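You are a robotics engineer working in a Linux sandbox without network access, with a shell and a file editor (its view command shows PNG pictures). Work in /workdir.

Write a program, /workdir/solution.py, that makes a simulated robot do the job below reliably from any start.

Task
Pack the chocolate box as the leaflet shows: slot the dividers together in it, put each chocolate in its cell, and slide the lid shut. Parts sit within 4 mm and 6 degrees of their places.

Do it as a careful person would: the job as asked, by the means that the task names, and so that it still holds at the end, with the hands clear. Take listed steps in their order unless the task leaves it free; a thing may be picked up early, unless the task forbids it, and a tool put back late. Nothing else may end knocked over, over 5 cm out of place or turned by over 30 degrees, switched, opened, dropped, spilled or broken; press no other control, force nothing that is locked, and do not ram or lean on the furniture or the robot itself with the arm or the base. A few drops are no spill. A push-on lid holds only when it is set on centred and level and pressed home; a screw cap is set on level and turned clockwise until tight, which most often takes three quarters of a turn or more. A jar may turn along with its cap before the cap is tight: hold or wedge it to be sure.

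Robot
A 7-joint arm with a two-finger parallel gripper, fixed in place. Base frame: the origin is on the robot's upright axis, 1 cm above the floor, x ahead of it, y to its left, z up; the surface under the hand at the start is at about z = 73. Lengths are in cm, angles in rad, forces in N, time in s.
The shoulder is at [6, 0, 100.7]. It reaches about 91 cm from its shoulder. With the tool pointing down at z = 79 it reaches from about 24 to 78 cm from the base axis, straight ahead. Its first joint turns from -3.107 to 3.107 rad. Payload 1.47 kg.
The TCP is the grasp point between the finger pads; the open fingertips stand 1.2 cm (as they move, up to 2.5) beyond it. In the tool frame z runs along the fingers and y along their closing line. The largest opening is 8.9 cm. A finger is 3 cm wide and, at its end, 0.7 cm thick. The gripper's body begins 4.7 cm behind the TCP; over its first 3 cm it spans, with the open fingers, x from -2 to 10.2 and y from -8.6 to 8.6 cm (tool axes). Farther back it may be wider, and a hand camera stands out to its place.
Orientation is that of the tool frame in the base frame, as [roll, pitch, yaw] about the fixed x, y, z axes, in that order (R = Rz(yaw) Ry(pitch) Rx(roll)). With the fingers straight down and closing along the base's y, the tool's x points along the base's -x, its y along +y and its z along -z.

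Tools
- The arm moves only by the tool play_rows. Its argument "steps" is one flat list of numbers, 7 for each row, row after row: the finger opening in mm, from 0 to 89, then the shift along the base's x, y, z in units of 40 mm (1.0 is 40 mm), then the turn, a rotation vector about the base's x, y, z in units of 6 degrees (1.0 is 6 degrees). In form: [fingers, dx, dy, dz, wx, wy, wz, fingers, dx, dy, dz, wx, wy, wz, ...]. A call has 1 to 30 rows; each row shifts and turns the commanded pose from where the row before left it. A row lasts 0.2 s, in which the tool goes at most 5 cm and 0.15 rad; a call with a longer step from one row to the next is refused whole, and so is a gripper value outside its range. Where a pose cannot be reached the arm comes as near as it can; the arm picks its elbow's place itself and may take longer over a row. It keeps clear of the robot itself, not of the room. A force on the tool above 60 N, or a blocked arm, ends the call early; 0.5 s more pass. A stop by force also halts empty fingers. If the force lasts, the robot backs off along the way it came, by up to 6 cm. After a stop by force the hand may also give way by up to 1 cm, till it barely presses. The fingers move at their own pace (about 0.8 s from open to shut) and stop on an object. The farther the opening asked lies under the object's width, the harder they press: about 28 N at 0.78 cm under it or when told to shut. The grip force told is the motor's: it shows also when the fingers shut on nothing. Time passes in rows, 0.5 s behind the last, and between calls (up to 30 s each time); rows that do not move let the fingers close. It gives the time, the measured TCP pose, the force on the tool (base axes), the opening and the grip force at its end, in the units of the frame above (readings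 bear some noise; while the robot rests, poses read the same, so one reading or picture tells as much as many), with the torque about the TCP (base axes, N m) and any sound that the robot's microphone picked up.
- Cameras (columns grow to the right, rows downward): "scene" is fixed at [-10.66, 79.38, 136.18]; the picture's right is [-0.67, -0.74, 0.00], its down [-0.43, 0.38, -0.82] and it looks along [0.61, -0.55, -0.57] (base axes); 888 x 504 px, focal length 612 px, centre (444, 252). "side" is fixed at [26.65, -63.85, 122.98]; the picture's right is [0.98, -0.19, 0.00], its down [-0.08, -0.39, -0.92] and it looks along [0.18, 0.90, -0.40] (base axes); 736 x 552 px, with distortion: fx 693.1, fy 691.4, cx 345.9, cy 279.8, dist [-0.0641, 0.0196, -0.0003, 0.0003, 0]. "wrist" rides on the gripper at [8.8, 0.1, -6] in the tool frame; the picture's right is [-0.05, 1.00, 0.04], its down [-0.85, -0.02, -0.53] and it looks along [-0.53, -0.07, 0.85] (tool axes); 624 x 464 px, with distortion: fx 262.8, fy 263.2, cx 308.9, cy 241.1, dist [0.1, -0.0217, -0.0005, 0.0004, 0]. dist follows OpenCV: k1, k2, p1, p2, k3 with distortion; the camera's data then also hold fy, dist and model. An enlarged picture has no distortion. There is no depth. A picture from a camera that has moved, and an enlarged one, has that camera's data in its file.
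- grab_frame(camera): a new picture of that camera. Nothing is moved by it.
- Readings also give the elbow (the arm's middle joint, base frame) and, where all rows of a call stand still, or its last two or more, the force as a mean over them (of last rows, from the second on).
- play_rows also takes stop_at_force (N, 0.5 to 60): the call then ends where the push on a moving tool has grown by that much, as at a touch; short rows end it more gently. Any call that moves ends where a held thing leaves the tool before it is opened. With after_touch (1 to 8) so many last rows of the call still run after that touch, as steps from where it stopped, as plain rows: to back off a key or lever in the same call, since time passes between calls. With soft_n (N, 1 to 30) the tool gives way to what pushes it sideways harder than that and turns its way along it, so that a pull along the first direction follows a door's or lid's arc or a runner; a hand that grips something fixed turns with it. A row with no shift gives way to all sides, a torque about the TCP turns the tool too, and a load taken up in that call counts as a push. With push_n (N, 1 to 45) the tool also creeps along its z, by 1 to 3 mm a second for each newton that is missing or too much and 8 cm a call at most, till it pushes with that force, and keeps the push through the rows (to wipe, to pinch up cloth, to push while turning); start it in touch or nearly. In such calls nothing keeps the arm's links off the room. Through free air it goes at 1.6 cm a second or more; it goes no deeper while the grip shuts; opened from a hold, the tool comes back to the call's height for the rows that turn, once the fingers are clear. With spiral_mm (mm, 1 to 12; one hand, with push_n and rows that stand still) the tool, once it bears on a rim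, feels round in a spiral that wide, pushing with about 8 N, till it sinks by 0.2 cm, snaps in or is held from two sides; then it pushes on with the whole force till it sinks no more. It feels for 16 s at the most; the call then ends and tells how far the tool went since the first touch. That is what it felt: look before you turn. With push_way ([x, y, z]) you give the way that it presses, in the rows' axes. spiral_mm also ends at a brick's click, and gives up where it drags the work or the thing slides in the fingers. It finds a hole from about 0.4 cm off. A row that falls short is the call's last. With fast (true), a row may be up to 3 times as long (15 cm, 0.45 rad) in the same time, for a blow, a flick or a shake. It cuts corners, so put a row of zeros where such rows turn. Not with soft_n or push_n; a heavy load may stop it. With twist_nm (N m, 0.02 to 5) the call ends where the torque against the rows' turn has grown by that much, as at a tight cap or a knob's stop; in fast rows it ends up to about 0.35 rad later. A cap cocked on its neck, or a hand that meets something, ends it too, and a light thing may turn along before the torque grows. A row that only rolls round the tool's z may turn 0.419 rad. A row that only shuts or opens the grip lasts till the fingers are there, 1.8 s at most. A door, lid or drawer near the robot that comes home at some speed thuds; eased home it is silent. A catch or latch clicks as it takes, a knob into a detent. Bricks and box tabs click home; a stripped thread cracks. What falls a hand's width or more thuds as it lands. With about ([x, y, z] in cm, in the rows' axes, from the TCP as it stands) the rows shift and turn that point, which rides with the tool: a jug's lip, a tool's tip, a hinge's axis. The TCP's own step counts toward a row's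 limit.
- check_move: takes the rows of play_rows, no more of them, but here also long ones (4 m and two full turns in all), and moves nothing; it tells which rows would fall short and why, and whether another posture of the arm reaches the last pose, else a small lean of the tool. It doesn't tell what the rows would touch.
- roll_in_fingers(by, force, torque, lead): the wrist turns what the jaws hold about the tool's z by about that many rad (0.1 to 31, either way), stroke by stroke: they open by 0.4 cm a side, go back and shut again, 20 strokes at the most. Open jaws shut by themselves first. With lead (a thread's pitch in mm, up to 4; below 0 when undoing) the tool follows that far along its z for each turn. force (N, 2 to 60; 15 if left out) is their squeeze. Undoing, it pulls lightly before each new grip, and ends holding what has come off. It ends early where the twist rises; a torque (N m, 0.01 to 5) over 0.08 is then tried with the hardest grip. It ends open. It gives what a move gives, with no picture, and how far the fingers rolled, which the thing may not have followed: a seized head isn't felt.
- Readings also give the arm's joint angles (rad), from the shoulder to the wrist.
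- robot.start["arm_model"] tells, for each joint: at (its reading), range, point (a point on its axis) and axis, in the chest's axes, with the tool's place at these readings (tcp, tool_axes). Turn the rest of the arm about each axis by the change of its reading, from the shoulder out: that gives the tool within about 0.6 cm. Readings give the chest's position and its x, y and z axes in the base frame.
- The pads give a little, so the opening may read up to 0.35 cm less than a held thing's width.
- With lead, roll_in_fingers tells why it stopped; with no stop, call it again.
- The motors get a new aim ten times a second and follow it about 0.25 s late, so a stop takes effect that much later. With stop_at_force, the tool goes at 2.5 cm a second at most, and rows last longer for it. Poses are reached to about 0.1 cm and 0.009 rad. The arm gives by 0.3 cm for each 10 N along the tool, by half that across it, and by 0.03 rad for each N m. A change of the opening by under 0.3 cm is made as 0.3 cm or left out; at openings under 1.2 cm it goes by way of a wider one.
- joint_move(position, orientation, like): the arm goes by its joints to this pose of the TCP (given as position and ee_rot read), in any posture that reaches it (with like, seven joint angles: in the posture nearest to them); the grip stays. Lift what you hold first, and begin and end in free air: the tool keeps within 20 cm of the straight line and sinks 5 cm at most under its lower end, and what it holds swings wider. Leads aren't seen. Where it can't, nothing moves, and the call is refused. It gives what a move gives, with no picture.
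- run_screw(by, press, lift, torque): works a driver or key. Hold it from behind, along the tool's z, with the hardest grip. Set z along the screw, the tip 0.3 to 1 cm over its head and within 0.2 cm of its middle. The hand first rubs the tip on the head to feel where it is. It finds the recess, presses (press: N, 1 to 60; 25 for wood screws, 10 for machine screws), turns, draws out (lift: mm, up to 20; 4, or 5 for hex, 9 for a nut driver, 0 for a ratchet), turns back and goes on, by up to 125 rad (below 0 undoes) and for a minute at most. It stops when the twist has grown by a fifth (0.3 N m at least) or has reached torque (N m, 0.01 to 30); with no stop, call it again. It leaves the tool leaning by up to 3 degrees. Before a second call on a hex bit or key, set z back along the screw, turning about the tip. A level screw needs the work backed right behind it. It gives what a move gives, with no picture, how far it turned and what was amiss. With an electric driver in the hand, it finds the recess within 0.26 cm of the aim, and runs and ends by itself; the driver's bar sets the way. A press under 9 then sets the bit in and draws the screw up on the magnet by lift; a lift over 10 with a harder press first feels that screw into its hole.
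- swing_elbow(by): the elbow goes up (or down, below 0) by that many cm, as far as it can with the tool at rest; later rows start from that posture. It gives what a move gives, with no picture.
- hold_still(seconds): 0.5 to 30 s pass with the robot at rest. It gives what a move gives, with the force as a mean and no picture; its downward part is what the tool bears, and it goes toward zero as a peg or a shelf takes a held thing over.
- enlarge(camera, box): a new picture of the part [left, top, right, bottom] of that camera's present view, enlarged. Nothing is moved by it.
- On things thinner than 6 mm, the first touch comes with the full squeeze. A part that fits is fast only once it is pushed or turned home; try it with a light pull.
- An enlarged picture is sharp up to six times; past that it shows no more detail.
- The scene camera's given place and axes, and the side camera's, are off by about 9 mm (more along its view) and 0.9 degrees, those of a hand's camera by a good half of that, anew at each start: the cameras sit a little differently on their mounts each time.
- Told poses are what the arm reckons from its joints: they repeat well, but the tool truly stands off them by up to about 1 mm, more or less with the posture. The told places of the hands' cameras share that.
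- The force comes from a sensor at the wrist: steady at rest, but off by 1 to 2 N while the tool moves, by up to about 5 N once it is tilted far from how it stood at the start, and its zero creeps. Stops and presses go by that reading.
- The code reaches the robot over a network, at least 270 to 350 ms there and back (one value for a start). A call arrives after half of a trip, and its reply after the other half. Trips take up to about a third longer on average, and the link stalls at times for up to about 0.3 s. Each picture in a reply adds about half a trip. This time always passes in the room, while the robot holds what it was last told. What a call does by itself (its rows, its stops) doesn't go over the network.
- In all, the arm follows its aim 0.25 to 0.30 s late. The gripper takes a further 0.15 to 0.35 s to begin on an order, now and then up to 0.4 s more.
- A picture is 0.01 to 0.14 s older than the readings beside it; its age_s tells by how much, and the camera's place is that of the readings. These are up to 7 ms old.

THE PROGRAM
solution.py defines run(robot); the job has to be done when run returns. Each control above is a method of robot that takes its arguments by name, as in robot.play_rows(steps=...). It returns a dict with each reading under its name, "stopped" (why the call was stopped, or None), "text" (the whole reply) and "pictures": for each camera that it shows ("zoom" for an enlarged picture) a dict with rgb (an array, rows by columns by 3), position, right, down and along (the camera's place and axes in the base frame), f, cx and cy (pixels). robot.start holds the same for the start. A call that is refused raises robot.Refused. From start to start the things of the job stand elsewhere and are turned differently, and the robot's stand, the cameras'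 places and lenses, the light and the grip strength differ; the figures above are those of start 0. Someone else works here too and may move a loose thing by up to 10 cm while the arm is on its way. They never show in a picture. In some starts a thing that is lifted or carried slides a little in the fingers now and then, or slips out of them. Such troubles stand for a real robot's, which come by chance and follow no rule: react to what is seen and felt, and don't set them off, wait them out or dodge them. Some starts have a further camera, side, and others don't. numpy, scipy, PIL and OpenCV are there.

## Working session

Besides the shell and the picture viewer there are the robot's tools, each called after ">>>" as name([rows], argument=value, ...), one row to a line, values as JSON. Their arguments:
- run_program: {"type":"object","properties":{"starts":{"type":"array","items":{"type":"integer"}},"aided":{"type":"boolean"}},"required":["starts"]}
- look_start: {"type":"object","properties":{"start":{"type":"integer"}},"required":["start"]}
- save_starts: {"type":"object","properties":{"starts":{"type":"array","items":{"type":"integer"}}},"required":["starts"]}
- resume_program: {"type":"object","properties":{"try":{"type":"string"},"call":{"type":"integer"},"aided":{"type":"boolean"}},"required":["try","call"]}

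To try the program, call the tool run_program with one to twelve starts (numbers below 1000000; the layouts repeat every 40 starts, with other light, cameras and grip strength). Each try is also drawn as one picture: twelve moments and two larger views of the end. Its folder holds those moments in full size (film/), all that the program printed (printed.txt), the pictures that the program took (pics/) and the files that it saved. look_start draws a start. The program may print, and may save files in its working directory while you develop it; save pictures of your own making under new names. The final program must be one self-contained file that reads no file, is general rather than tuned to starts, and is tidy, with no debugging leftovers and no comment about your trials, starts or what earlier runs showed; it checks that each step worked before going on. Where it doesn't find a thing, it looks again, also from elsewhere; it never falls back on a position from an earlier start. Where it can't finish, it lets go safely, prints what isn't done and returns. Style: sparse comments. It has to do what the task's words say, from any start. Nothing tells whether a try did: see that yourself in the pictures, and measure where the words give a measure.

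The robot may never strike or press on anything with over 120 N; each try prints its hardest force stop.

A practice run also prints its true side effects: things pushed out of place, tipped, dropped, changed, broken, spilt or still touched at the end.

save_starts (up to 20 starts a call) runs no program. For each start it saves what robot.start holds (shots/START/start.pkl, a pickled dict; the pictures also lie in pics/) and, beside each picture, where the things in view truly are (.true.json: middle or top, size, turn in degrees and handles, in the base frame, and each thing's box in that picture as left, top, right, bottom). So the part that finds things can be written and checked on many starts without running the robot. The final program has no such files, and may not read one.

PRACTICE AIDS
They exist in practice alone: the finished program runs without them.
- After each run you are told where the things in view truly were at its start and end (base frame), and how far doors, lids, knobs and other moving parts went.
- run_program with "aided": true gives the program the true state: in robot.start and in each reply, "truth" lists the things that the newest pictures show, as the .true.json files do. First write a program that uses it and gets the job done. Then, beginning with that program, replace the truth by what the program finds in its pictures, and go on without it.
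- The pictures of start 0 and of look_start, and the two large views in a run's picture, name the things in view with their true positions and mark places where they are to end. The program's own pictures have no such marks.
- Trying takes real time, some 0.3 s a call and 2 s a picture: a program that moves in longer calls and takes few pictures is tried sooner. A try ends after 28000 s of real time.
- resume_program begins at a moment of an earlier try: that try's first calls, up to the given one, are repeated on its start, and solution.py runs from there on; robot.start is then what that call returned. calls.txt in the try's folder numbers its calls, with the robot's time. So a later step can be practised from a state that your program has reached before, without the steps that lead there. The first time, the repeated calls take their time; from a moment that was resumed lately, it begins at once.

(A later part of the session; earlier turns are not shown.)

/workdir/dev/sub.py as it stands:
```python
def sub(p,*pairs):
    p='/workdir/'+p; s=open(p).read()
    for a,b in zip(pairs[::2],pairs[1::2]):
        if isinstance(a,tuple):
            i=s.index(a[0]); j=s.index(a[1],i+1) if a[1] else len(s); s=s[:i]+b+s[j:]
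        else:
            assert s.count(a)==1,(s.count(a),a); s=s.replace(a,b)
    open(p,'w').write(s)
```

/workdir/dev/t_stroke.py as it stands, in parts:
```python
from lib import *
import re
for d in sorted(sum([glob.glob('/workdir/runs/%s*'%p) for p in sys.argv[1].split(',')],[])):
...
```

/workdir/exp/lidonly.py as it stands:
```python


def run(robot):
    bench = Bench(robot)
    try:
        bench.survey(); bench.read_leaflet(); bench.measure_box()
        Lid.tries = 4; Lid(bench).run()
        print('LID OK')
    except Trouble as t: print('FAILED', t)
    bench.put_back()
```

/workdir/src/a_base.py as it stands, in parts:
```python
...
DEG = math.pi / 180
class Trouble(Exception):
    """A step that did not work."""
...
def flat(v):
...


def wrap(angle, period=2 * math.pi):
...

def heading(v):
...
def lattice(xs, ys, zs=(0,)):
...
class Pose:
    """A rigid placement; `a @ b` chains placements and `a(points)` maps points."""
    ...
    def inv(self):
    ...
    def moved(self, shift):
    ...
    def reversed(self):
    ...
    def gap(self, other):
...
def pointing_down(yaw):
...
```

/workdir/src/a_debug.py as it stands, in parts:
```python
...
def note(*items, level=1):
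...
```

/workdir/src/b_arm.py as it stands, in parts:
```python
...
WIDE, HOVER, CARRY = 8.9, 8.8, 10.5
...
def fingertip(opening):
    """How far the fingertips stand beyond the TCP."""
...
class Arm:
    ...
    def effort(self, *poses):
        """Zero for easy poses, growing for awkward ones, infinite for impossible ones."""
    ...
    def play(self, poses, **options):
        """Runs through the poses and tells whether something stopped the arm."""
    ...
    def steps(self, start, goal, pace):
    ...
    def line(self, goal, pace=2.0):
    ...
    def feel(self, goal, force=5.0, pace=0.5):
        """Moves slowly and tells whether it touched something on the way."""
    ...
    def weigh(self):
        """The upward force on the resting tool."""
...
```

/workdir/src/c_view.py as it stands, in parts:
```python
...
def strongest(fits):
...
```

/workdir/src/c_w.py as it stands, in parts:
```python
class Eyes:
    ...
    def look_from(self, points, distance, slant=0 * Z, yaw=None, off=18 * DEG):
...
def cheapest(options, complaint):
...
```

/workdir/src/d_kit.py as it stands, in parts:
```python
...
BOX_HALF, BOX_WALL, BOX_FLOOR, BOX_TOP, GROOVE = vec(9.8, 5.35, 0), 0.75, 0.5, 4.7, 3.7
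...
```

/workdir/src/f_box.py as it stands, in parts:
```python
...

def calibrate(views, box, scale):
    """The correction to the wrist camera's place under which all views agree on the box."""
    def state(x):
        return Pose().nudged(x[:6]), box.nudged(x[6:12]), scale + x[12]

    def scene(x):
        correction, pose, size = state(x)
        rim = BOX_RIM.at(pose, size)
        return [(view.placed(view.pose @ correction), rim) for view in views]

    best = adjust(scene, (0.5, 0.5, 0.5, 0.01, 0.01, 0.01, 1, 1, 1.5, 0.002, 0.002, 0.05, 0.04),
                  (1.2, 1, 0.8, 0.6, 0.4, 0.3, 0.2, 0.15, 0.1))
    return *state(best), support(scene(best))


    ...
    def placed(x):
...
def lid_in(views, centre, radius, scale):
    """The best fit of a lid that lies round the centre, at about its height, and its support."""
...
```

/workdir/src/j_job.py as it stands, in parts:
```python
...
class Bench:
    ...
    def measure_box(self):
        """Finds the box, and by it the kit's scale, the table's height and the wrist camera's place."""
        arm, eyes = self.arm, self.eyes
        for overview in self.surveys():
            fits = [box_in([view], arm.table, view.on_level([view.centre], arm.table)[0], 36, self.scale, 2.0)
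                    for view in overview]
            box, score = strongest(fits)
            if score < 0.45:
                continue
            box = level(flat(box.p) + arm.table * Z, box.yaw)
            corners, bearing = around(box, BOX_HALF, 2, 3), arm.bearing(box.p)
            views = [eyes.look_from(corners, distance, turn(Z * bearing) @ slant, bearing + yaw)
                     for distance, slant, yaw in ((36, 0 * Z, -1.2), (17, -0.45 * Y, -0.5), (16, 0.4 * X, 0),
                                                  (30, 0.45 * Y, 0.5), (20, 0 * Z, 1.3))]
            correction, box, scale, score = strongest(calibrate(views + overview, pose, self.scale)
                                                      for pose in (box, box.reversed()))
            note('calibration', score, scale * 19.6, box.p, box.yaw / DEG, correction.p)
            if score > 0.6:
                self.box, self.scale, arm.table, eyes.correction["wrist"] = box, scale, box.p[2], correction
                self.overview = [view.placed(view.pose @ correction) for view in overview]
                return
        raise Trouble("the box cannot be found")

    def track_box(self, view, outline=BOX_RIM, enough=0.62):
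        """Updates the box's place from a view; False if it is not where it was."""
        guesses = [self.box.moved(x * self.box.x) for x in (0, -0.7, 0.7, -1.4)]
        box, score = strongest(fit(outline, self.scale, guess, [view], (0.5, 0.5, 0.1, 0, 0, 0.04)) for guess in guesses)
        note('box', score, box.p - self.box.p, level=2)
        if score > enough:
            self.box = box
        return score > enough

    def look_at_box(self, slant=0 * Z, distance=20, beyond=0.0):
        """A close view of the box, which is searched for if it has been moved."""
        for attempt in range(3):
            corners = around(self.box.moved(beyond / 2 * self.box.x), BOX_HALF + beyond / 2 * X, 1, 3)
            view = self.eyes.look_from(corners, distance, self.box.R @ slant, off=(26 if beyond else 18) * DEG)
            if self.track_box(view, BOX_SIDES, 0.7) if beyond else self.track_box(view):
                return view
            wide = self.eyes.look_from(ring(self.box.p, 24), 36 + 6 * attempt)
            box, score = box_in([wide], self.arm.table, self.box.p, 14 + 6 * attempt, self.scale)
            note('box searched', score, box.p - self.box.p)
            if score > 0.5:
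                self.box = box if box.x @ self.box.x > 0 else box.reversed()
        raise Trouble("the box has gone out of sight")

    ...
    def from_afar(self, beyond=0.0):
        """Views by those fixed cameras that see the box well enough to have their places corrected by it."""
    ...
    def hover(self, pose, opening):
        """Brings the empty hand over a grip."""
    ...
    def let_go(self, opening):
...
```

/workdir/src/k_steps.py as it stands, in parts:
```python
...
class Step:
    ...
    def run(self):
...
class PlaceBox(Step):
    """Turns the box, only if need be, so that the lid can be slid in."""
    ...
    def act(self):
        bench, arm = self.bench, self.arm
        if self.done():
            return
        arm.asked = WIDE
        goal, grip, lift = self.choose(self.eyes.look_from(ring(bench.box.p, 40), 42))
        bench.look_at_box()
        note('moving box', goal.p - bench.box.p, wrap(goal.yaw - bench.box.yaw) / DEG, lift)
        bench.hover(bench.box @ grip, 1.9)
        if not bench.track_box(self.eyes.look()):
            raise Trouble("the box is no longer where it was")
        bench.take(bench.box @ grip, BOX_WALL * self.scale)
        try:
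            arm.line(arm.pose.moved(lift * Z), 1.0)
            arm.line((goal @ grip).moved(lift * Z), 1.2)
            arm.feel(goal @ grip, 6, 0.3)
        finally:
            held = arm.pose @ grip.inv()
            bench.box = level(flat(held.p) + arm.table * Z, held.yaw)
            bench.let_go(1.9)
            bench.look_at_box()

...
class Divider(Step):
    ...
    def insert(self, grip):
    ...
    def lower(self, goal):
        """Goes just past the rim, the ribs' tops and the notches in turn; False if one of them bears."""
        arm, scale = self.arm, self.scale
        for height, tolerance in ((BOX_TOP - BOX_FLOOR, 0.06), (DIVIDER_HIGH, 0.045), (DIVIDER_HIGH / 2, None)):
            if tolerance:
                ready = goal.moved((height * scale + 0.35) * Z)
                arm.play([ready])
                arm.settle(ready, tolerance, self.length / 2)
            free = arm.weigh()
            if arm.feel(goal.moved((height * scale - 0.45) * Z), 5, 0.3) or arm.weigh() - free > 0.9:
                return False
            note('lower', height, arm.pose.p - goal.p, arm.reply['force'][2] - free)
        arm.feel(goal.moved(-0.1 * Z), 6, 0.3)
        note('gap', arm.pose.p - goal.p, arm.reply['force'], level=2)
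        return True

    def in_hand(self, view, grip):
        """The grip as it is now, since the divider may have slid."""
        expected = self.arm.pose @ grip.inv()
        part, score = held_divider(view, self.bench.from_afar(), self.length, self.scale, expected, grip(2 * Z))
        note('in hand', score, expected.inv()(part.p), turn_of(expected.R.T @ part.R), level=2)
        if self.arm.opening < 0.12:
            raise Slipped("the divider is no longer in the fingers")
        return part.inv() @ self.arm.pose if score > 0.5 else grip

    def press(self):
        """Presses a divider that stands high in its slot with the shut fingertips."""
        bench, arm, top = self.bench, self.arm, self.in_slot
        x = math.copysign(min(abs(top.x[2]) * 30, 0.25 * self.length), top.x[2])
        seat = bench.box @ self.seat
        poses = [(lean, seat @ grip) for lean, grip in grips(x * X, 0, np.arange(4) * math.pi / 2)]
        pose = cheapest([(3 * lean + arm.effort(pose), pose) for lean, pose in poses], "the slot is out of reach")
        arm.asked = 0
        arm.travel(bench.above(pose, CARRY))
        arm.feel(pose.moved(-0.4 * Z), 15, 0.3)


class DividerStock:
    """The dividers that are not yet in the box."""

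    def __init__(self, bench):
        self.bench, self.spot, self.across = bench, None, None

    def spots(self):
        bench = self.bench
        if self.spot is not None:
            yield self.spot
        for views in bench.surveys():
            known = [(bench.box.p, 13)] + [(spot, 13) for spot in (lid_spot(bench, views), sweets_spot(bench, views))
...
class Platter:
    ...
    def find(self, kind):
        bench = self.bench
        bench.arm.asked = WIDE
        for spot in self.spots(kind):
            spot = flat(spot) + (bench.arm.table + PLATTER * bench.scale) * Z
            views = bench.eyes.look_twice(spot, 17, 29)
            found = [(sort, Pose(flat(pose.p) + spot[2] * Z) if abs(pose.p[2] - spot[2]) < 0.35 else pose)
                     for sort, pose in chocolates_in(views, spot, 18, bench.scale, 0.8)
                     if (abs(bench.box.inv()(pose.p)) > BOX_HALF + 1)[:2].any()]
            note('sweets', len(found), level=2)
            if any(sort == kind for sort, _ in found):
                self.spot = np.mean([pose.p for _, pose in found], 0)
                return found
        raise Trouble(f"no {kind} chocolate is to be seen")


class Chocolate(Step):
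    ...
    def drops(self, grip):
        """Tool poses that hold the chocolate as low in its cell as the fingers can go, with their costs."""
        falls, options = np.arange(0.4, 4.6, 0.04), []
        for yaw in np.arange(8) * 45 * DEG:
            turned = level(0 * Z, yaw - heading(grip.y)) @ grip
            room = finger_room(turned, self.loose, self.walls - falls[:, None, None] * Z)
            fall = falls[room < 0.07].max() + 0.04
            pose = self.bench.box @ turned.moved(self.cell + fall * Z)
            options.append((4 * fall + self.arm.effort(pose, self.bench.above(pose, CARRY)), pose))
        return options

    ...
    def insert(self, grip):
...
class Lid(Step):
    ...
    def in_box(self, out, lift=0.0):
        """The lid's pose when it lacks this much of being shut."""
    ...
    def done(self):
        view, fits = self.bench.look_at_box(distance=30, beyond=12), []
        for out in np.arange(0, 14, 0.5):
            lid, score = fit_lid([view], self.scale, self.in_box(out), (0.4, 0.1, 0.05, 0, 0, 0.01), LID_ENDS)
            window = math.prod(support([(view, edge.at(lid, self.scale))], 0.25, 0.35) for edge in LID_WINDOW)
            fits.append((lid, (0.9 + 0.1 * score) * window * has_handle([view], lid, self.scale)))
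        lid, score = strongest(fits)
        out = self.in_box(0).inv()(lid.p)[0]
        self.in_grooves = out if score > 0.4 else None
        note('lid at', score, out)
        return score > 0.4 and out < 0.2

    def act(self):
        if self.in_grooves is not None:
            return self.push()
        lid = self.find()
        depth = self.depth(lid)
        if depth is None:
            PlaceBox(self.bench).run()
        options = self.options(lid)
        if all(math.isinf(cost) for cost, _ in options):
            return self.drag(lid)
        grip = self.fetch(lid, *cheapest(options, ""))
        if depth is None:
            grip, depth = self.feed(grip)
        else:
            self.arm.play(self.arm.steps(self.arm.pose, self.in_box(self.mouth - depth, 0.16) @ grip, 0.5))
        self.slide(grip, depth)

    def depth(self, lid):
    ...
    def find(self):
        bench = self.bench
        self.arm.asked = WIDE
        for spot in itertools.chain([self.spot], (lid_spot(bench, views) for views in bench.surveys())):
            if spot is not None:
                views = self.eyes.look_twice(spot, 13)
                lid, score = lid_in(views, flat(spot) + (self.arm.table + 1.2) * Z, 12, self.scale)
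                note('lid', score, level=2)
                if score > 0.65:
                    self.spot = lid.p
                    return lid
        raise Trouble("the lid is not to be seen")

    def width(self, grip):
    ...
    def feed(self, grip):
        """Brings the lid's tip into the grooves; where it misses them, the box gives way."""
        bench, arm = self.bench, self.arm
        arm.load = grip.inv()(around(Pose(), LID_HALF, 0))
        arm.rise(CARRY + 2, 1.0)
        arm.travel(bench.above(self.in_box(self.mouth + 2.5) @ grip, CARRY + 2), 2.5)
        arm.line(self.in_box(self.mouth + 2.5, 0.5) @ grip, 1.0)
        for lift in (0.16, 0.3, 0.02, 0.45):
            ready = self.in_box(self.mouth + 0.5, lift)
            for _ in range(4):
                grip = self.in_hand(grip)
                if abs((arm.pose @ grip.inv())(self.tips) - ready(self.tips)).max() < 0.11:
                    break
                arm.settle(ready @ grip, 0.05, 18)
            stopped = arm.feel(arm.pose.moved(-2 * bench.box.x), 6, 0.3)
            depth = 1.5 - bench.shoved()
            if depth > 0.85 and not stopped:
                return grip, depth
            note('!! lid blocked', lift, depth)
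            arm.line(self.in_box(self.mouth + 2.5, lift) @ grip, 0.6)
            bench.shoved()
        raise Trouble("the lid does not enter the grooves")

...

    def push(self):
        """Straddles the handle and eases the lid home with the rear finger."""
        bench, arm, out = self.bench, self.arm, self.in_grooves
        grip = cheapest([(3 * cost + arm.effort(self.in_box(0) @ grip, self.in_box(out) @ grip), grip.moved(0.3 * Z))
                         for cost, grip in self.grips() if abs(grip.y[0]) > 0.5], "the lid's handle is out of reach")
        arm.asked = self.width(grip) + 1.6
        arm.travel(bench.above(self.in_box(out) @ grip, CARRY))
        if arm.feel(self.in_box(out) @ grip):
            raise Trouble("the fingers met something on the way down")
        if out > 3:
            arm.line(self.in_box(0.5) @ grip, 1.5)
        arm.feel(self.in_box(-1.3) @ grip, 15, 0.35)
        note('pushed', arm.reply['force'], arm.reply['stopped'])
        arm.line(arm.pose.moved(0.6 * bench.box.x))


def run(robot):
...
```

View /workdir/viz/m.png

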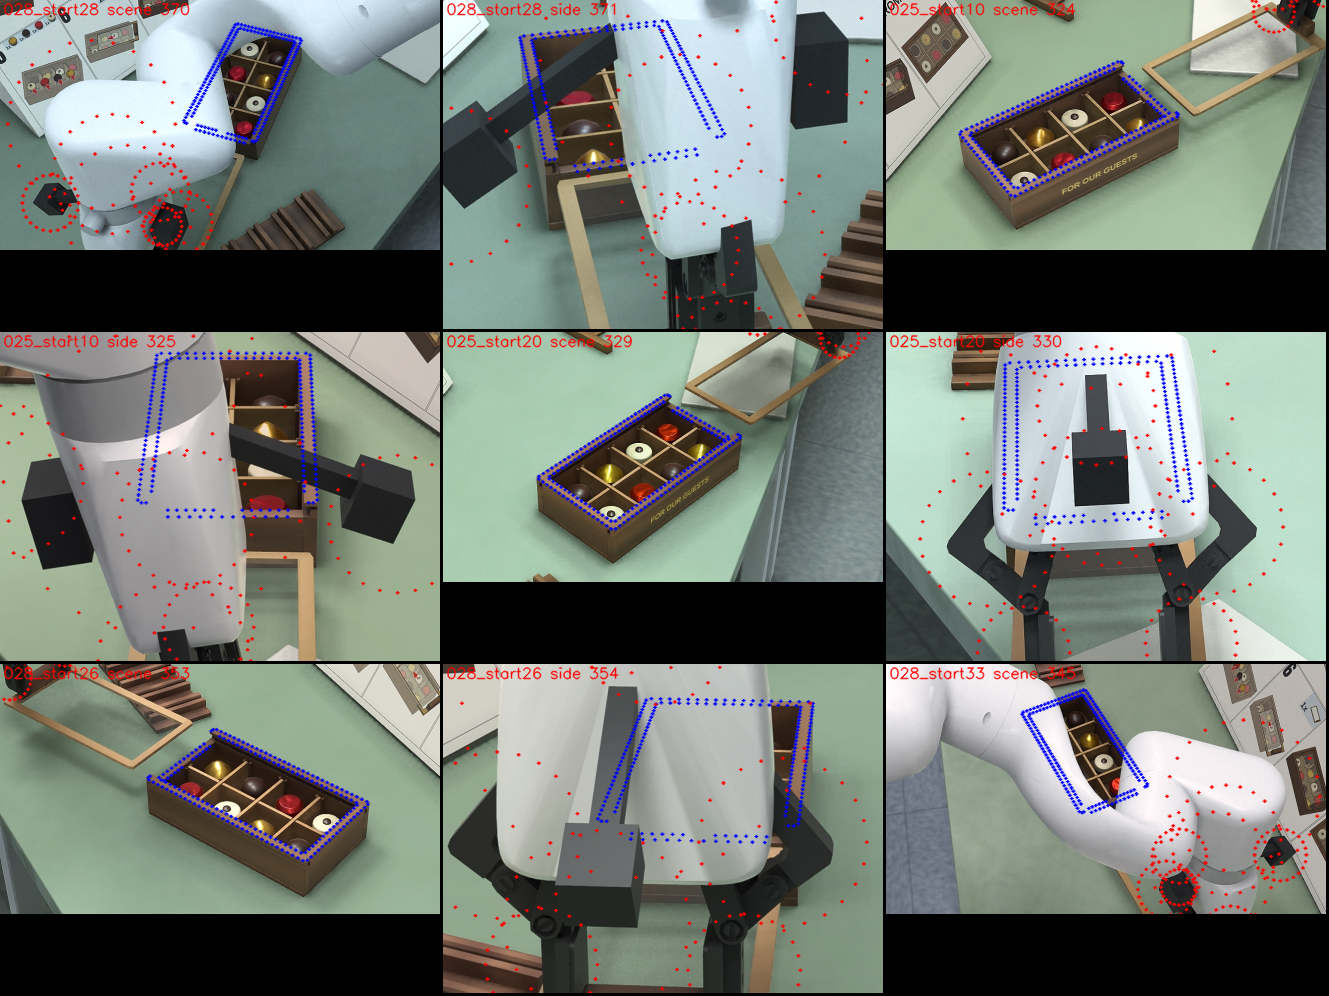

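```bash
cd /workdir && python - <<'E'
import sys; sys.path.insert(0,'dev')
from sub import sub
sub('src/f_box.py',"def calibrate(views, box, scale):","def calibrate(views, box, scale, heave):",
"0.01, 1, 1, 1.5, 0.002","0.01, 1, 1, heave, 0.002")
sub('src/j_job.py',
("            correction, box, scale, score = strongest(calibrate","    def track_box"),
'''            _, box, scale, score = strongest(calibrate(views + overview, pose, self.scale, 1.5)
                                             for pose in (box, box.reversed()))
            note('calibration', score, scale * 19.6, box.p, box.yaw / DEG, _.p)
            if score > 0.6:
                correction, self.box, self.scale, _ = calibrate(views + overview, self.touched(box, scale), scale, 0.02)
                note('recalibration', _, self.scale * 19.6, self.box.p, correction.p)
                arm.table, eyes.correction["wrist"] = self.box.p[2], correction
                self.overview = [view.placed(view.pose @ correction) for view in overview]
                return
        raise Trouble("the box cannot be found")

    def touched(self, box, scale):
        """The box's pose with its height set right by a touch on its floor."""
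        arm = self.arm
        poses = [box @ Pose(spot + fingertip(1.9) * Z, pointing_down(yaw)) for yaw in np.arange(4) * math.pi / 2
                 for spot in scale * lattice((-5, 0, 5), (0,), (BOX_FLOOR,))]
        with suppress(Trouble):
            pose = cheapest([(arm.effort(pose) + 0.1 * pose.gap(arm.pose)[1], pose) for pose in poses], "")
            self.hover(pose, 1.9)
            if not arm.feel(pose.moved(0.6 * Z)):
                free = arm.weigh()
                arm.feel(pose.moved(-0.3 * Z), 25, 0.3)
                if arm.weigh() - free > 1.5:
                    note('touch', arm.pose.p - pose.p, arm.reply['force'][2] - free)
                    return box.moved((arm.pose.p - pose.p) * Z)
        return box

''',
"""            view = self.eyes.look_from(corners, distance, self.box.R @ slant, off=(26 if beyond else 18) * DEG)
""","""            bearing = self.arm.bearing(self.box.p)
            yaw = bearing + (wrap(heading(self.box.y) - bearing, math.pi) if beyond else 0)
            view = self.eyes.look_from(corners, distance, self.box.R @ slant, yaw, (22 if beyond else 18) * DEG)
""")
sub('src/k_steps.py',
"""        view, fits = self.bench.look_at_box(distance=30, beyond=12), []
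        for out in np.arange(0, 14, 0.5):
""","""        self.arm.asked = WIDE
        view, fits = self.bench.look_at_box(distance=30, beyond=12), []
        for out in np.arange(0, self.mouth - 6.5, 0.5):
""",
"""        if self.in_grooves is not None:
            return self.push()
""","""        if self.in_grooves is not None:
            return self.push(self.in_grooves)
""",
"""            PlaceBox(self.bench).run()
        options""","""            PlaceBox(self.bench).run()
        elif depth > 6:
            return self.push(self.mouth - depth)
        options""",
"""            grip, depth = self.feed(grip)
        else:
            self.arm.play(self.arm.steps(self.arm.pose, self.in_box(self.mouth - depth, 0.16) @ grip, 0.5))
        self.slide(grip, depth)
""","""            return self.feed(grip)
        free = self.arm.weigh() - 0.4
        self.arm.play(self.arm.steps(self.arm.pose, self.in_box(self.mouth - depth, 0.1) @ grip, 0.5))
        self.bench.from_afar(10)
        self.slide(grip, depth, free)
""",
"""                lid, score = lid_in(views, flat(spot) + (self.arm.table + 1.2) * Z, 12, self.scale)
""","""                lid, score = strongest(lid_in(views, flat(spot) + (self.arm.table + height) * Z, 12, self.scale)
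                                       for height in (1.2, 3.8))
""",
("            stopped = arm.feel(arm.pose.moved(-2 * bench.box.x), 6, 0.3)","    def push(self):"),
'''            free = arm.weigh()
            stopped = arm.feel(arm.pose.moved(-2 * bench.box.x), 6, 0.3)
            depth = 1.5 - (bench.shoved() if bench.watching else self.shoved_by_feel(free))
            if depth > 0.85 and not stopped:
                return self.slide(grip, depth, free)
            note('!! lid blocked', lift, depth)
            arm.line(self.in_box(self.mouth + 2.5, lift) @ grip, 0.6)
            bench.shoved()
        raise Trouble("the lid does not enter the grooves")

    def shoved_by_feel(self, free):
        """A tip that has entered is held down by the rails; any other has pushed the box along."""
        bench, arm, pose = self.bench, self.arm, self.arm.pose
        for lift in (0.25, 0.5, 0.75):
            arm.line(pose.moved(lift * Z))
            note('lifted', lift, arm.reply['force'][2] - free)
            if arm.weigh() - free < -0.8:
                arm.line(pose)
                return 0.0
        bench.box = bench.box.moved(-1.5 * bench.box.x)
        return 1.5

    def slide(self, grip, depth, free):
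        """Slides the lid on until the grooves can bear it; it must rest on the box, not lift it."""
        bench, arm = self.bench, self.arm
        track, shoved = (bench.box.inv() @ arm.pose).moved(depth * X), 0.0
        try:
            while depth < 7.2 and shoved < 3.5:
                for _ in range(3):
                    bearing = arm.weigh() - free
                    if bearing > -0.6:
                        break
                    track = track.moved(-0.2 * Z)
                    arm.line(bench.box @ track.moved(-depth * X))
                    note('lowered', bearing)
                track = track.moved(np.clip(0.1 * (bearing - 0.7), -0.1, 0.1) * Z)
                if arm.feel(bench.box @ track.moved(-(depth + 2.2) * X), 8, 0.45):
                    raise Trouble("the lid sticks in the grooves")
                way = max(0.0, bench.shoved())
                depth, shoved = depth + 2.2 - way, shoved + way
        finally:
            self.spot = (arm.pose @ grip.inv()).p
            bench.let_go(self.width(grip) + 1.3)

''',
"    def push(self):","    def push(self, out):",
"bench, arm, out = self.bench, self.arm, self.in_grooves","bench, arm = self.bench, self.arm",
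"""        if out > 3:
            arm.line(self.in_box(0.5) @ grip, 1.5)
""","",
"fall = falls[room < 0.07].max() + 0.04","fall = falls[room < 0.07].max() + 0.1",
"if abs(pose.p[2] - spot[2]) < 0.35 else pose)","if -0.35 < pose.p[2] - spot[2] else pose)")
E
bash build.sh exp/lidonly.py exp/spy.py
```

```text
1889 solution.py
```

>>> run_program(starts=[25,26,28,15,10,20,24], aided=true)

```text
start 25: the program ran to its end; ended at 181 s after 95 calls; force stops 0; side effects: none; picture: runs/030_start25/film.png
truly, at the start (base frame, cm): chocolate box middle [37.9, 40.7, 75.9], turned 58.0 degrees; long divider middle [26.4, 66.6, 75.0], turned 11.0 degrees; short divider middle [30.4, 58.5, 75.6], turned -152.0 degrees; short divider middle [30.3, 54.8, 75.6], turned -162.0 degrees; short divider middle [31.7, 53.0, 75.6], turned -157.0 degrees; dark chocolate truffle middle [60.3, 7.3, 75.5], turned -178.0 degrees; gold foil praline middle [50.7, 24.8, 75.6], turned -71.0 degrees; white chocolate praline middle [62.8, 14.3, 75.3], turned 129.0 degrees; red foil praline middle [57.6, 21.0, 75.4], turned -172.0 degrees; white chocolate praline middle [48.5, 20.4, 75.3], turned -26.0 degrees; red foil praline middle [52.5, 15.9, 75.4], turned 51.0 degrees; dark chocolate truffle middle [53.2, 11.7, 75.5], turned 33.0 degrees; gold foil praline middle [57.6, 15.9, 75.6], turned -49.0 degrees; sliding lid middle [67.7, 36.4, 75.7], turned -63.0 degrees; chocolate platter middle [56.0, 16.4, 74.0], turned -51.0 degrees
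truly, at the end (base frame, cm): chocolate box middle [25.2, 45.3, 75.9], turned -41.0 degrees; long divider middle [26.4, 66.6, 75.0], turned 11.0 degrees; short divider middle [30.4, 58.5, 75.6], turned -152.0 degrees; short divider middle [30.3, 54.8, 75.6], turned -162.0 degrees; short divider middle [31.7, 53.0, 75.6], turned -157.0 degrees; dark chocolate truffle middle [60.3, 7.3, 75.5], turned -178.0 degrees; gold foil praline middle [50.7, 24.8, 75.6], turned -71.0 degrees; white chocolate praline middle [62.8, 14.3, 75.3], turned 129.0 degrees; red foil praline middle [57.6, 21.0, 75.4], turned -172.0 degrees; white chocolate praline middle [48.5, 20.4, 75.3], turned -26.0 degrees; red foil praline middle [52.5, 15.9, 75.4], turned 51.0 degrees; dark chocolate truffle middle [53.2, 11.7, 75.5], turned 33.0 degrees; gold foil praline middle [57.6, 15.9, 75.6], turned -49.0 degrees; sliding lid middle [25.5, 45.1, 78.2], turned -41.0 degrees; divider block middle [29.6, 58.1, 74.4], turned -67.0 degrees; chocolate platter middle [56.0, 16.4, 74.0], turned -51.0 degrees
0 troubles; LID OK

start 26: the program ran to its end; ended at 200 s after 95 calls; force stops 0; side effects: none; picture: runs/030_start26/film.png
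truly, at the start (base frame, cm): chocolate box middle [28.6, 59.7, 76.9], turned 109.0 degrees; long divider middle [3.3, 78.0, 76.5], turned 57.0 degrees; short divider middle [7.7, 75.8, 76.5], turned -121.0 degrees; short divider middle [9.9, 71.8, 76.5], turned -128.0 degrees; short divider middle [12.8, 70.3, 76.5], turned -122.0 degrees; dark chocolate truffle middle [41.4, 40.8, 76.5], turned -4.0 degrees; gold foil praline middle [44.3, 45.7, 76.7], turned 170.0 degrees; white chocolate praline middle [43.6, 35.7, 76.3], turned 44.0 degrees; red foil praline middle [52.8, 28.8, 76.4], turned -169.0 degrees; white chocolate praline middle [51.2, 40.1, 76.3], turned 32.0 degrees; red foil praline middle [58.6, 32.0, 76.4], turned 46.0 degrees; dark chocolate truffle middle [48.9, 32.0, 76.5], turned -28.0 degrees; gold foil praline middle [55.5, 36.4, 76.7], turned 106.0 degrees; sliding lid middle [62.1, 52.9, 76.8], turned -55.0 degrees
truly, at the end (base frame, cm): chocolate box middle [29.4, 59.6, 76.9], turned 170.0 degrees; long divider middle [3.3, 78.0, 76.5], turned 57.0 degrees; short divider middle [7.7, 75.8, 76.5], turned -121.0 degrees; short divider middle [9.9, 71.8, 76.5], turned -128.0 degrees; short divider middle [12.8, 70.3, 76.5], turned -122.0 degrees; dark chocolate truffle middle [39.8, 38.6, 76.5], turned -2.0 degrees; gold foil praline middle [42.5, 43.7, 76.7], turned 173.0 degrees; white chocolate praline middle [42.3, 33.7, 76.3], turned 46.0 degrees; red foil praline middle [51.7, 27.2, 76.4], turned -167.0 degrees; white chocolate praline middle [49.7, 38.3, 76.3], turned 34.0 degrees; red foil praline middle [57.4, 30.6, 76.4], turned 49.0 degrees; dark chocolate truffle middle [47.6, 30.2, 76.5], turned -26.0 degrees; gold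 foil praline middle [54.0, 34.8, 76.7], turned 109.0 degrees; sliding lid middle [29.0, 59.7, 79.2], turned 170.0 degrees; divider block middle [7.9, 75.0, 75.3], turned -33.0 degrees; chocolate box leaflet middle [44.4, 85.6, 88.8], turned -33.0 degrees
0 troubles; LID OK

start 28: the program ran to its end; ended at 234 s after 120 calls; force stops 0; side effects: none; picture: runs/030_start28/film.png
truly, at the start (base frame, cm): chocolate box middle [38.8, 47.3, 77.2], turned 88.0 degrees; long divider middle [15.9, 52.0, 76.9], turned 16.0 degrees; short divider middle [14.7, 47.5, 76.9], turned -147.0 degrees; short divider middle [17.7, 45.3, 76.9], turned -155.0 degrees; short divider middle [18.0, 43.0, 76.9], turned -158.0 degrees; dark chocolate truffle middle [49.9, 14.7, 76.8], turned 119.0 degrees; gold foil praline middle [43.4, 23.3, 77.0], turned -167.0 degrees; white chocolate praline middle [41.2, 14.6, 76.6], turned -94.0 degrees; red foil praline middle [48.6, 8.0, 76.7], turned 85.0 degrees; white chocolate praline middle [48.2, 21.4, 76.6], turned -112.0 degrees; red foil praline middle [54.1, 8.9, 76.7], turned 117.0 degrees; dark chocolate truffle middle [46.8, 12.0, 76.8], turned -160.0 degrees; gold foil praline middle [39.7, 19.9, 77.0], turned 0.0 degrees; sliding lid middle [58.3, 29.3, 77.1], turned -36.0 degrees; divider block middle [15.9, 48.1, 75.7], turned -68.0 degrees
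truly, at the end (base frame, cm): chocolate box middle [40.3, 46.3, 77.2], turned 149.0 degrees; long divider middle [16.0, 52.0, 76.9], turned 16.0 degrees; short divider middle [14.7, 47.5, 76.9], turned -147.0 degrees; short divider middle [17.7, 45.3, 76.9], turned -155.0 degrees; short divider middle [18.0, 43.0, 76.9], turned -158.0 degrees; dark chocolate truffle middle [49.9, 14.7, 76.8], turned 119.0 degrees; gold foil praline middle [43.4, 23.3, 77.0], turned -167.0 degrees; white chocolate praline middle [41.2, 14.6, 76.6], turned -94.0 degrees; red foil praline middle [48.6, 8.0, 76.7], turned 85.0 degrees; white chocolate praline middle [48.2, 21.4, 76.6], turned -112.0 degrees; red foil praline middle [54.1, 8.9, 76.7], turned 117.0 degrees; dark chocolate truffle middle [46.8, 12.0, 76.8], turned -160.0 degrees; gold foil praline middle [39.7, 19.9, 77.0], turned 0.0 degrees; sliding lid middle [40.0, 46.5, 79.5], turned 149.0 degrees; divider block middle [15.9, 48.1, 75.7], turned -68.0 degrees; chocolate box leaflet middle [58.6, 63.9, 88.2], turned -58.0 degrees
0 troubles; LID OK

start 15: the program ran to its end; ended at 217 s after 137 calls; force stops 0; side effects: none; picture: runs/030_start15/film.png
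truly, at the start (base frame, cm): chocolate box middle [33.6, 43.7, 77.1], turned 29.0 degrees; long divider middle [7.1, 65.1, 76.8], turned 49.0 degrees; short divider middle [11.6, 61.6, 76.8], turned -140.0 degrees; short divider middle [14.0, 58.7, 76.8], turned -140.0 degrees; short divider middle [16.4, 55.9, 76.8], turned 40.0 degrees; dark chocolate truffle middle [46.7, 17.0, 76.7], turned -19.0 degrees; gold foil praline middle [46.7, 7.1, 76.8], turned 120.0 degrees; white chocolate praline middle [42.0, 14.8, 76.4], turned -155.0 degrees; red foil praline middle [50.0, 4.4, 76.5], turned -175.0 degrees; white chocolate praline middle [39.9, 20.3, 76.4], turned 165.0 degrees; red foil praline middle [54.4, 4.7, 76.5], turned -16.0 degrees; dark chocolate truffle middle [45.9, 21.4, 76.7], turned 79.0 degrees; gold foil praline middle [51.6, 14.2, 76.8], turned 133.0 degrees; sliding lid middle [50.5, 33.5, 77.0], turned -12.0 degrees; chocolate platter middle [47.3, 12.5, 75.1], turned -56.0 degrees
truly, at the end (base frame, cm): chocolate box middle [27.0, 47.8, 77.1], turned -28.0 degrees; long divider middle [7.1, 65.1, 76.8], turned 49.0 degrees; short divider middle [11.6, 61.6, 76.8], turned -140.0 degrees; short divider middle [14.0, 58.7, 76.8], turned -140.0 degrees; short divider middle [16.4, 55.9, 76.8], turned 40.0 degrees; dark chocolate truffle middle [46.7, 17.0, 76.7], turned -19.0 degrees; gold foil praline middle [46.7, 7.1, 76.8], turned 120.0 degrees; white chocolate praline middle [42.0, 14.8, 76.4], turned -155.0 degrees; red foil praline middle [50.0, 4.4, 76.5], turned -175.0 degrees; white chocolate praline middle [39.9, 20.3, 76.4], turned 165.0 degrees; red foil praline middle [54.4, 4.7, 76.5], turned -16.0 degrees; dark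 chocolate truffle middle [45.9, 21.4, 76.7], turned 79.0 degrees; gold foil praline middle [51.6, 14.2, 76.8], turned 133.0 degrees; sliding lid middle [27.3, 47.7, 79.4], turned -27.0 degrees; lid rest middle [52.4, 33.4, 75.4], turned -58.0 degrees; divider block middle [12.8, 60.1, 75.5], turned -50.0 degrees
0 troubles; LID OK

start 10: the program ran to its end; ended at 137 s after 72 calls; force stops 0; side effects: none; picture: runs/030_start10/film.png
truly, at the start (base frame, cm): chocolate box middle [43.0, 45.2, 75.5], turned -83.0 degrees; long divider middle [16.7, 62.7, 74.6], turned 65.0 degrees; short divider middle [23.7, 60.6, 75.2], turned -86.0 degrees; short divider middle [27.5, 60.9, 75.2], turned -86.0 degrees; short divider middle [29.7, 61.7, 75.2], turned -87.0 degrees; dark chocolate truffle middle [47.6, 17.1, 75.1], turned 53.0 degrees; gold foil praline middle [57.1, 11.9, 75.3], turned -87.0 degrees; white chocolate praline middle [52.2, 13.6, 74.9], turned -174.0 degrees; red foil praline middle [62.0, 7.4, 75.0], turned 82.0 degrees; white chocolate praline middle [53.8, 19.0, 74.9], turned -136.0 degrees; red foil praline middle [64.8, 12.5, 75.0], turned -79.0 degrees; dark chocolate truffle middle [48.9, 22.4, 75.1], turned -119.0 degrees; gold foil praline middle [59.5, 16.6, 75.3], turned -23.0 degrees; sliding lid middle [69.5, 35.8, 75.4], turned -53.0 degrees; chocolate platter middle [55.4, 16.7, 73.5], turned -32.0 degrees; lid rest middle [69.8, 31.9, 73.8], turned -65.0 degrees
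truly, at the end (base frame, cm): chocolate box middle [42.9, 46.3, 75.5], turned -83.0 degrees; long divider middle [16.7, 62.7, 74.6], turned 65.0 degrees; short divider middle [23.7, 60.6, 75.2], turned -86.0 degrees; short divider middle [27.5, 60.9, 75.2], turned -86.0 degrees; short divider middle [29.7, 61.7, 75.2], turned -87.0 degrees; dark chocolate truffle middle [47.6, 17.1, 75.1], turned 53.0 degrees; gold foil praline middle [57.1, 11.9, 75.3], turned -87.0 degrees; white chocolate praline middle [52.2, 13.6, 74.9], turned -174.0 degrees; red foil praline middle [62.0, 7.4, 75.0], turned 82.0 degrees; white chocolate praline middle [53.8, 19.0, 74.9], turned -136.0 degrees; red foil praline middle [64.8, 12.5, 75.0], turned -79.0 degrees; dark chocolate truffle middle [48.9, 22.4, 75.1], turned -119.0 degrees; gold foil praline middle [59.5, 16.6, 75.3], turned -23.0 degrees; sliding lid middle [43.0, 45.8, 77.9], turned -83.0 degrees; divider block middle [25.6, 60.7, 74.0], turned 4.0 degrees; chocolate platter middle [55.4, 16.7, 73.5], turned -32.0 degrees
0 troubles; LID OK

start 20: the program ran to its end; ended at 330 s after 202 calls; force stops 0; side effects: none; picture: runs/030_start20/film.png
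truly, at the start (base frame, cm): chocolate box middle [42.2, 43.8, 76.8], turned -69.0 degrees; long divider middle [28.7, 71.3, 76.5], turned 10.0 degrees; short divider middle [29.0, 65.6, 76.5], turned -163.0 degrees; short divider middle [30.1, 62.0, 76.5], turned -163.0 degrees; short divider middle [31.2, 58.4, 76.5], turned 17.0 degrees; dark chocolate truffle middle [52.0, 28.0, 76.4], turned -108.0 degrees; gold foil praline middle [62.5, 28.7, 76.6], turned 167.0 degrees; white chocolate praline middle [57.1, 26.2, 76.2], turned 132.0 degrees; red foil praline middle [66.2, 13.2, 76.3], turned 33.0 degrees; white chocolate praline middle [60.9, 21.1, 76.2], turned -44.0 degrees; red foil praline middle [68.8, 20.5, 76.3], turned -136.0 degrees; dark chocolate truffle middle [56.9, 30.9, 76.4], turned 170.0 degrees; gold foil praline middle [64.0, 24.2, 76.6], turned 99.0 degrees; sliding lid middle [81.2, 36.4, 76.7], turned 0.0 degrees; chocolate platter middle [61.7, 23.7, 74.8], turned -44.0 degrees
truly, at the end (base frame, cm): chocolate box middle [36.8, 58.1, 76.8], turned -70.0 degrees; long divider middle [24.8, 80.1, 76.5], turned 13.0 degrees; short divider middle [25.4, 74.4, 76.5], turned -160.0 degrees; short divider middle [26.7, 70.9, 76.5], turned -160.0 degrees; short divider middle [27.9, 67.4, 76.5], turned 20.0 degrees; dark chocolate truffle middle [48.6, 24.3, 76.4], turned -102.0 degrees; gold foil praline middle [59.0, 26.2, 76.6], turned 173.0 degrees; white chocolate praline middle [53.9, 23.1, 76.2], turned 138.0 degrees; red foil praline middle [64.2, 11.1, 76.3], turned 39.0 degrees; white chocolate praline middle [58.2, 18.4, 76.2], turned -38.0 degrees; red foil praline middle [66.1, 18.7, 76.3], turned -130.0 degrees;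 dark chocolate truffle middle [53.1, 27.7, 76.4], turned 176.0 degrees; gold foil praline middle [60.9, 21.8, 76.6], turned 105.0 degrees; sliding lid middle [41.6, 44.7, 79.0], turned -70.0 degrees; divider block middle [26.0, 72.7, 75.2], turned -70.0 degrees; chocolate box leaflet middle [60.2, 76.6, 87.3], turned -45.0 degrees
1 troubles; FAILED it did not work after several attempts

start 24: the program ran to its end; ended at 158 s after 88 calls; force stops 0; side effects: none; picture: runs/030_start24/film.png
truly, at the start (base frame, cm): chocolate box middle [41.6, 51.9, 75.6], turned -107.0 degrees; long divider middle [22.6, 73.1, 75.3], turned 40.0 degrees; short divider middle [24.8, 69.8, 75.3], turned -147.0 degrees; short divider middle [26.3, 68.5, 75.3], turned -141.0 degrees; short divider middle [26.4, 65.6, 75.3], turned -140.0 degrees; dark chocolate truffle middle [43.4, 26.1, 75.2], turned -157.0 degrees; gold foil praline middle [54.1, 20.4, 75.4], turned -63.0 degrees; white chocolate praline middle [51.4, 23.7, 75.0], turned -63.0 degrees; red foil praline middle [60.0, 25.0, 75.1], turned -141.0 degrees; white chocolate praline middle [55.7, 26.9, 75.0], turned 51.0 degrees; red foil praline middle [58.6, 15.5, 75.1], turned -138.0 degrees; dark chocolate truffle middle [50.5, 29.4, 75.2], turned -56.0 degrees; gold foil praline middle [63.4, 20.8, 75.4], turned 40.0 degrees; sliding lid middle [62.9, 37.7, 75.6], turned -47.0 degrees; chocolate platter middle [54.9, 23.9, 73.7], turned -33.0 degrees
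truly, at the end (base frame, cm): chocolate box middle [42.5, 55.3, 75.6], turned -108.0 degrees; long divider middle [22.6, 73.1, 75.3], turned 40.0 degrees; short divider middle [24.8, 69.8, 75.3], turned -147.0 degrees; short divider middle [26.3, 68.5, 75.3], turned -141.0 degrees; short divider middle [26.4, 65.6, 75.3], turned -140.0 degrees; dark chocolate truffle middle [43.4, 26.1, 75.2], turned -157.0 degrees; gold foil praline middle [54.1, 20.4, 75.4], turned -63.0 degrees; white chocolate praline middle [51.4, 23.7, 75.0], turned -63.0 degrees; red foil praline middle [60.0, 25.0, 75.1], turned -141.0 degrees; white chocolate praline middle [55.7, 26.9, 75.0], turned 51.0 degrees; red foil praline middle [58.6, 15.5, 75.1], turned -138.0 degrees; dark chocolate truffle middle [50.5, 29.4, 75.2], turned -56.0 degrees; gold foil praline middle [63.4, 20.8, 75.4], turned 40.0 degrees; sliding lid middle [42.4, 55.0, 77.8], turned -108.0 degrees; divider block middle [25.2, 69.9, 74.1], turned -51.0 degrees; chocolate box leaflet middle [63.5, 71.6, 86.9], turned -35.0 degrees
0 troubles; LID OK
```

```bash
cd /workdir/dev && python t_stroke.py 030; python t_z.py 030 | cut -c1-40; grep -h "touch\|lifted" ../runs/030*/notes.txt; grep -c lowered ../runs/030*/notes.txt | xargs
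```

```text
030_start10 d1.4 sh0.1 y0.1 f0.0,0.3,-0.5 | d3.6 sh0.0 y0.0 f0.0,0.2,0.1 | d5.8 sh0.0 y0.1 f0.0,0.3,0.6 | d7.9 sh0.1 y0.2 f-0.4,-0.1,2.2
030_start15 d0.8 sh0.7 y-0.3 f-0.1,0.2,-0.8 | d-2.3 sh-0.1 y0.3 f-0.1,0.2,-0.1 | d0.7 sh0.9 y-0.4 f0.1,0.3,-0.9 | d-2.4 sh-0.1 y0.2 f-0.2,0.1,-0.3
030_start20 d0.7 sh0.9 y0.2 f0.4,0.1,-1.0 | d-2.3 sh-0.1 y0.1 f0.2,0.0,-0.2 | d-0.1 sh1.6 y0.1 f-0.4,0.5,0.1 | d-2.4 sh-0.0 y0.2 f-0.6,0.2,0.0
030_start24 d1.1 sh0.3 y0.0 f0.2,-0.0,-0.3 | d3.4 sh0.0 y0.0 f0.6,0.3,1.2 | d5.2 sh0.2 y0.0 f-0.2,0.3,0.4 | d6.9 sh0.5 y-0.1 f0.1,0.0,0.4
030_start25 d1.4 sh0.0 y0.1 f-0.0,-0.1,0.0 | d3.7 sh0.0 y0.2 f0.6,0.1,0.7 | d5.7 sh-0.0 y-0.1 f0.6,0.2,2.8 | d7.9 sh0.0 y-0.0 f0.8,0.4,1.2
030_start26 d1.4 sh0.1 y-0.1 f0.4,-0.1,0.0 | d3.6 sh0.0 y-0.1 f0.3,-0.0,-0.1 | d5.8 sh0.0 y-0.1 f1.2,0.5,2.4 | d7.9 sh0.0 y-0.1 f1.4,0.3,1.7
030_start28 d3.8 sh-0.0 y-0.1 f0.3,0.1,0.7 | d6.1 sh-0.0 y-0.1 f0.2,0.1,0.2 | d8.2 sh-0.0 y-0.0 f0.3,0.2,0.0
start10 s 0.985 -0.004 table -0.05 box z
start15 s 0.969 -0.002 table -0.05 box z
start20 s 0.980 -0.003 table 0.02 box z 
start24 s 0.934 -0.001 table -0.02 box z
start25 s 0.959 -0.005 table -0.04 box z
start26 s 0.964 -0.002 table -0.05 box z
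start28 s 0.969 -0.002 table -0.01 box z
#24 touch [0.09 0.10 0.05] 4.50
#25 touch [0.02 0.06 -0.019] 6.50
#24 touch [0.09 0.19 0.07] 5.30
#25 touch [0.09 0.05 0.07] 4.60
#23 touch [0.019 0.06 -0.012] 5.50
#23 touch [0.10 0.14 0.03] 6.80
#91 lifted 0.25 -1.00
../runs/030_start10/notes.txt:0 ../runs/030_start15/notes.txt:0 ../runs/030_start20/notes.txt:0 ../runs/030_start24/notes.txt:1 ../runs/030_start25/notes.txt:1 ../runs/030_start26/notes.txt:0 ../runs/030_start28/notes.txt:1
```

```bash
cd /workdir/dev && sed -i 's/out\[:4\]/out[:int(sys.argv[2]) if len(sys.argv)>2 else 4]/' t_stroke.py; python t_stroke.py 030_start15,030_start20,030_start24 30; grep -A200 "dragged" ../runs/030_start20/notes.txt | grep -v "aligned\|shoved\| box " | cut -c1-110 | head -50
```

```text
030_start15 d0.8 sh0.7 y-0.3 f-0.1,0.2,-0.8 | d-2.3 sh-0.1 y0.3 f-0.1,0.2,-0.1 | d0.7 sh0.9 y-0.4 f0.1,0.3,-0.9 | d-2.4 sh-0.1 y0.2 f-0.2,0.1,-0.3 | d1.6 sh0.0 y0.1 f0.1,-0.0,-0.1 | d3.9 sh-0.0 y0.0 f0.5,-0.1,2.0 | d5.6 sh0.4 y-0.1 f-0.1,-0.2,1.4 | d7.2 sh0.7 y-0.1 f-0.4,-0.1,1.1 | d7.7 sh1.5 y-0.2 f-0.2,-0.1,-1.1
030_start20 d0.7 sh0.9 y0.2 f0.4,0.1,-1.0 | d-2.3 sh-0.1 y0.1 f0.2,0.0,-0.2 | d-0.1 sh1.6 y0.1 f-0.4,0.5,0.1 | d-2.4 sh-0.0 y0.2 f-0.6,0.2,0.0 | d0.7 sh0.9 y0.0 f0.3,0.1,-0.5 | d-2.3 sh-0.0 y0.0 f-0.1,0.0,0.0 | d-0.1 sh1.7 y0.0 f0.1,0.1,-0.1 | d-2.4 sh-0.0 y0.1 f-0.2,0.1,-0.1 | d0.6 sh0.9 y0.2 f0.5,-0.4,-0.9 | d-2.3 sh-0.1 y0.1 f-0.2,-0.2,-0.2 | d0.1 sh1.6 y0.3 f0.8,-0.1,-0.2 | d-2.5 sh-0.0 y-0.0 f-0.1,0.0,0.4 | d1.2 sh0.2 y-0.0 f0.5,0.2,-0.1 | d1.6 sh1.9 y0.0 f0.2,0.2,0.9 | d1.6 sh2.2 y0.0 f-0.5,0.1,0.4 | d4.0 sh0.1 y0.1 f-0.3,0.3,1.6 | d4.2 sh1.9 y-0.0 f0.4,0.2,2.9 | d4.6 sh1.8 y-0.1 f0.2,-0.6,1.5
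030_start24 d1.1 sh0.3 y0.0 f0.2,-0.0,-0.3 | d3.4 sh0.0 y0.0 f0.6,0.3,1.2 | d5.2 sh0.2 y0.0 f-0.2,0.3,0.4 | d6.9 sh0.5 y-0.1 f0.1,0.0,0.4 | d7.6 sh1.6 y-0.2 f0.3,0.3,-0.2
#32 dragged [1.60 0.30 3.60] None
#35 lid at 0.000 0.05
#39 lid 0.84
#39 lid grip 4.88 30.00 0 0.72
#41 hover 1.00
#44 took 5.12 4.88 21.80 [0.011 -0.019 0.03]
#50 lid in hand 1 2 0.88 [-0.015 0.12 -0.10] [-0.010 -0.005 -0.007]
#58 lid in hand 1 2 0.97 [0.04 -0.002 0.02] [-0.008 0.002 -0.002]
#61 !! lid blocked 0.16 0.60
#65 lid in hand 1 2 0.98 [-0.010 0.04 -0.07] [-0.001 -0.002 -0.001]
#68 lid in hand 1 2 0.99 [0.04 -0.02 0.018] [-0.001 -0.000 0.000]
#71 !! lid blocked 0.30 -0.12
#75 lid in hand 1 2 0.98 [-0.011 -0.016 -0.05] [0.000 -0.001 0.001]
#80 lid in hand 1 2 0.98 [0.03 -0.001 0.02] [0.001 0.000 -0.001]
#83 !! lid blocked 0.02 0.63
#87 lid in hand 1 2 0.98 [-0.019 0.04 -0.04] [0.000 -0.001 -0.001]
#92 lid in hand 1 2 0.94 [0.012 -0.001 -0.013] [0.003 -0.003 -0.001]
#95 !! lid blocked 0.45 -0.18
#97 !! The lid: the lid does not enter the grooves.
#97 at [50.72 21.77 82.05] 166.90 None
#106 lid at 0.000 0.06
#110 lid 0.80
#110 lid grip 4.88 30.00 0 0.61
#112 hover 1.00
#116 took 5.12 4.88 22.30 [-0.02 -0.09 0.12]
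#122 lid in hand 1 2 0.85 [0.03 0.07 -0.02] [0.000 -0.004 -0.006]
#128 lid in hand 1 2 0.92 [-0.001 -0.03 -0.04] [0.003 -0.002 0.001]
#133 lid in hand 1 2 0.94 [0.003 0.018 0.013] [-0.000 -0.001 -0.000]
#136 !! lid blocked 0.16 0.61
#140 lid in hand 1 2 0.91 [-0.02 0.000 -0.05] [0.003 -0.003 -0.001]
#147 lid in hand 1 2 0.98 [0.008 -0.020 0.03] [-0.001 0.000 0.001]
#150 !! lid blocked 0.30 -0.07
#154 lid in hand 1 2 0.87 [-0.03 0.02 -0.06] [-0.005 -0.001 -0.003]
#162 lid in hand 1 2 0.83 [0.03 0.03 0.07] [-0.006 0.003 -0.004]
#175 lid at 0.000 -0.16
#179 lid 0.92
#179 lid grip 1.17 0.000 0 2.94
#182 hover 0.94
#185 took 1.40 1.17 22.20 [0.08 0.04 0.011]
#202 lid at 0.000 0.07
#202 !! FAILED it did not work after several attempts
```

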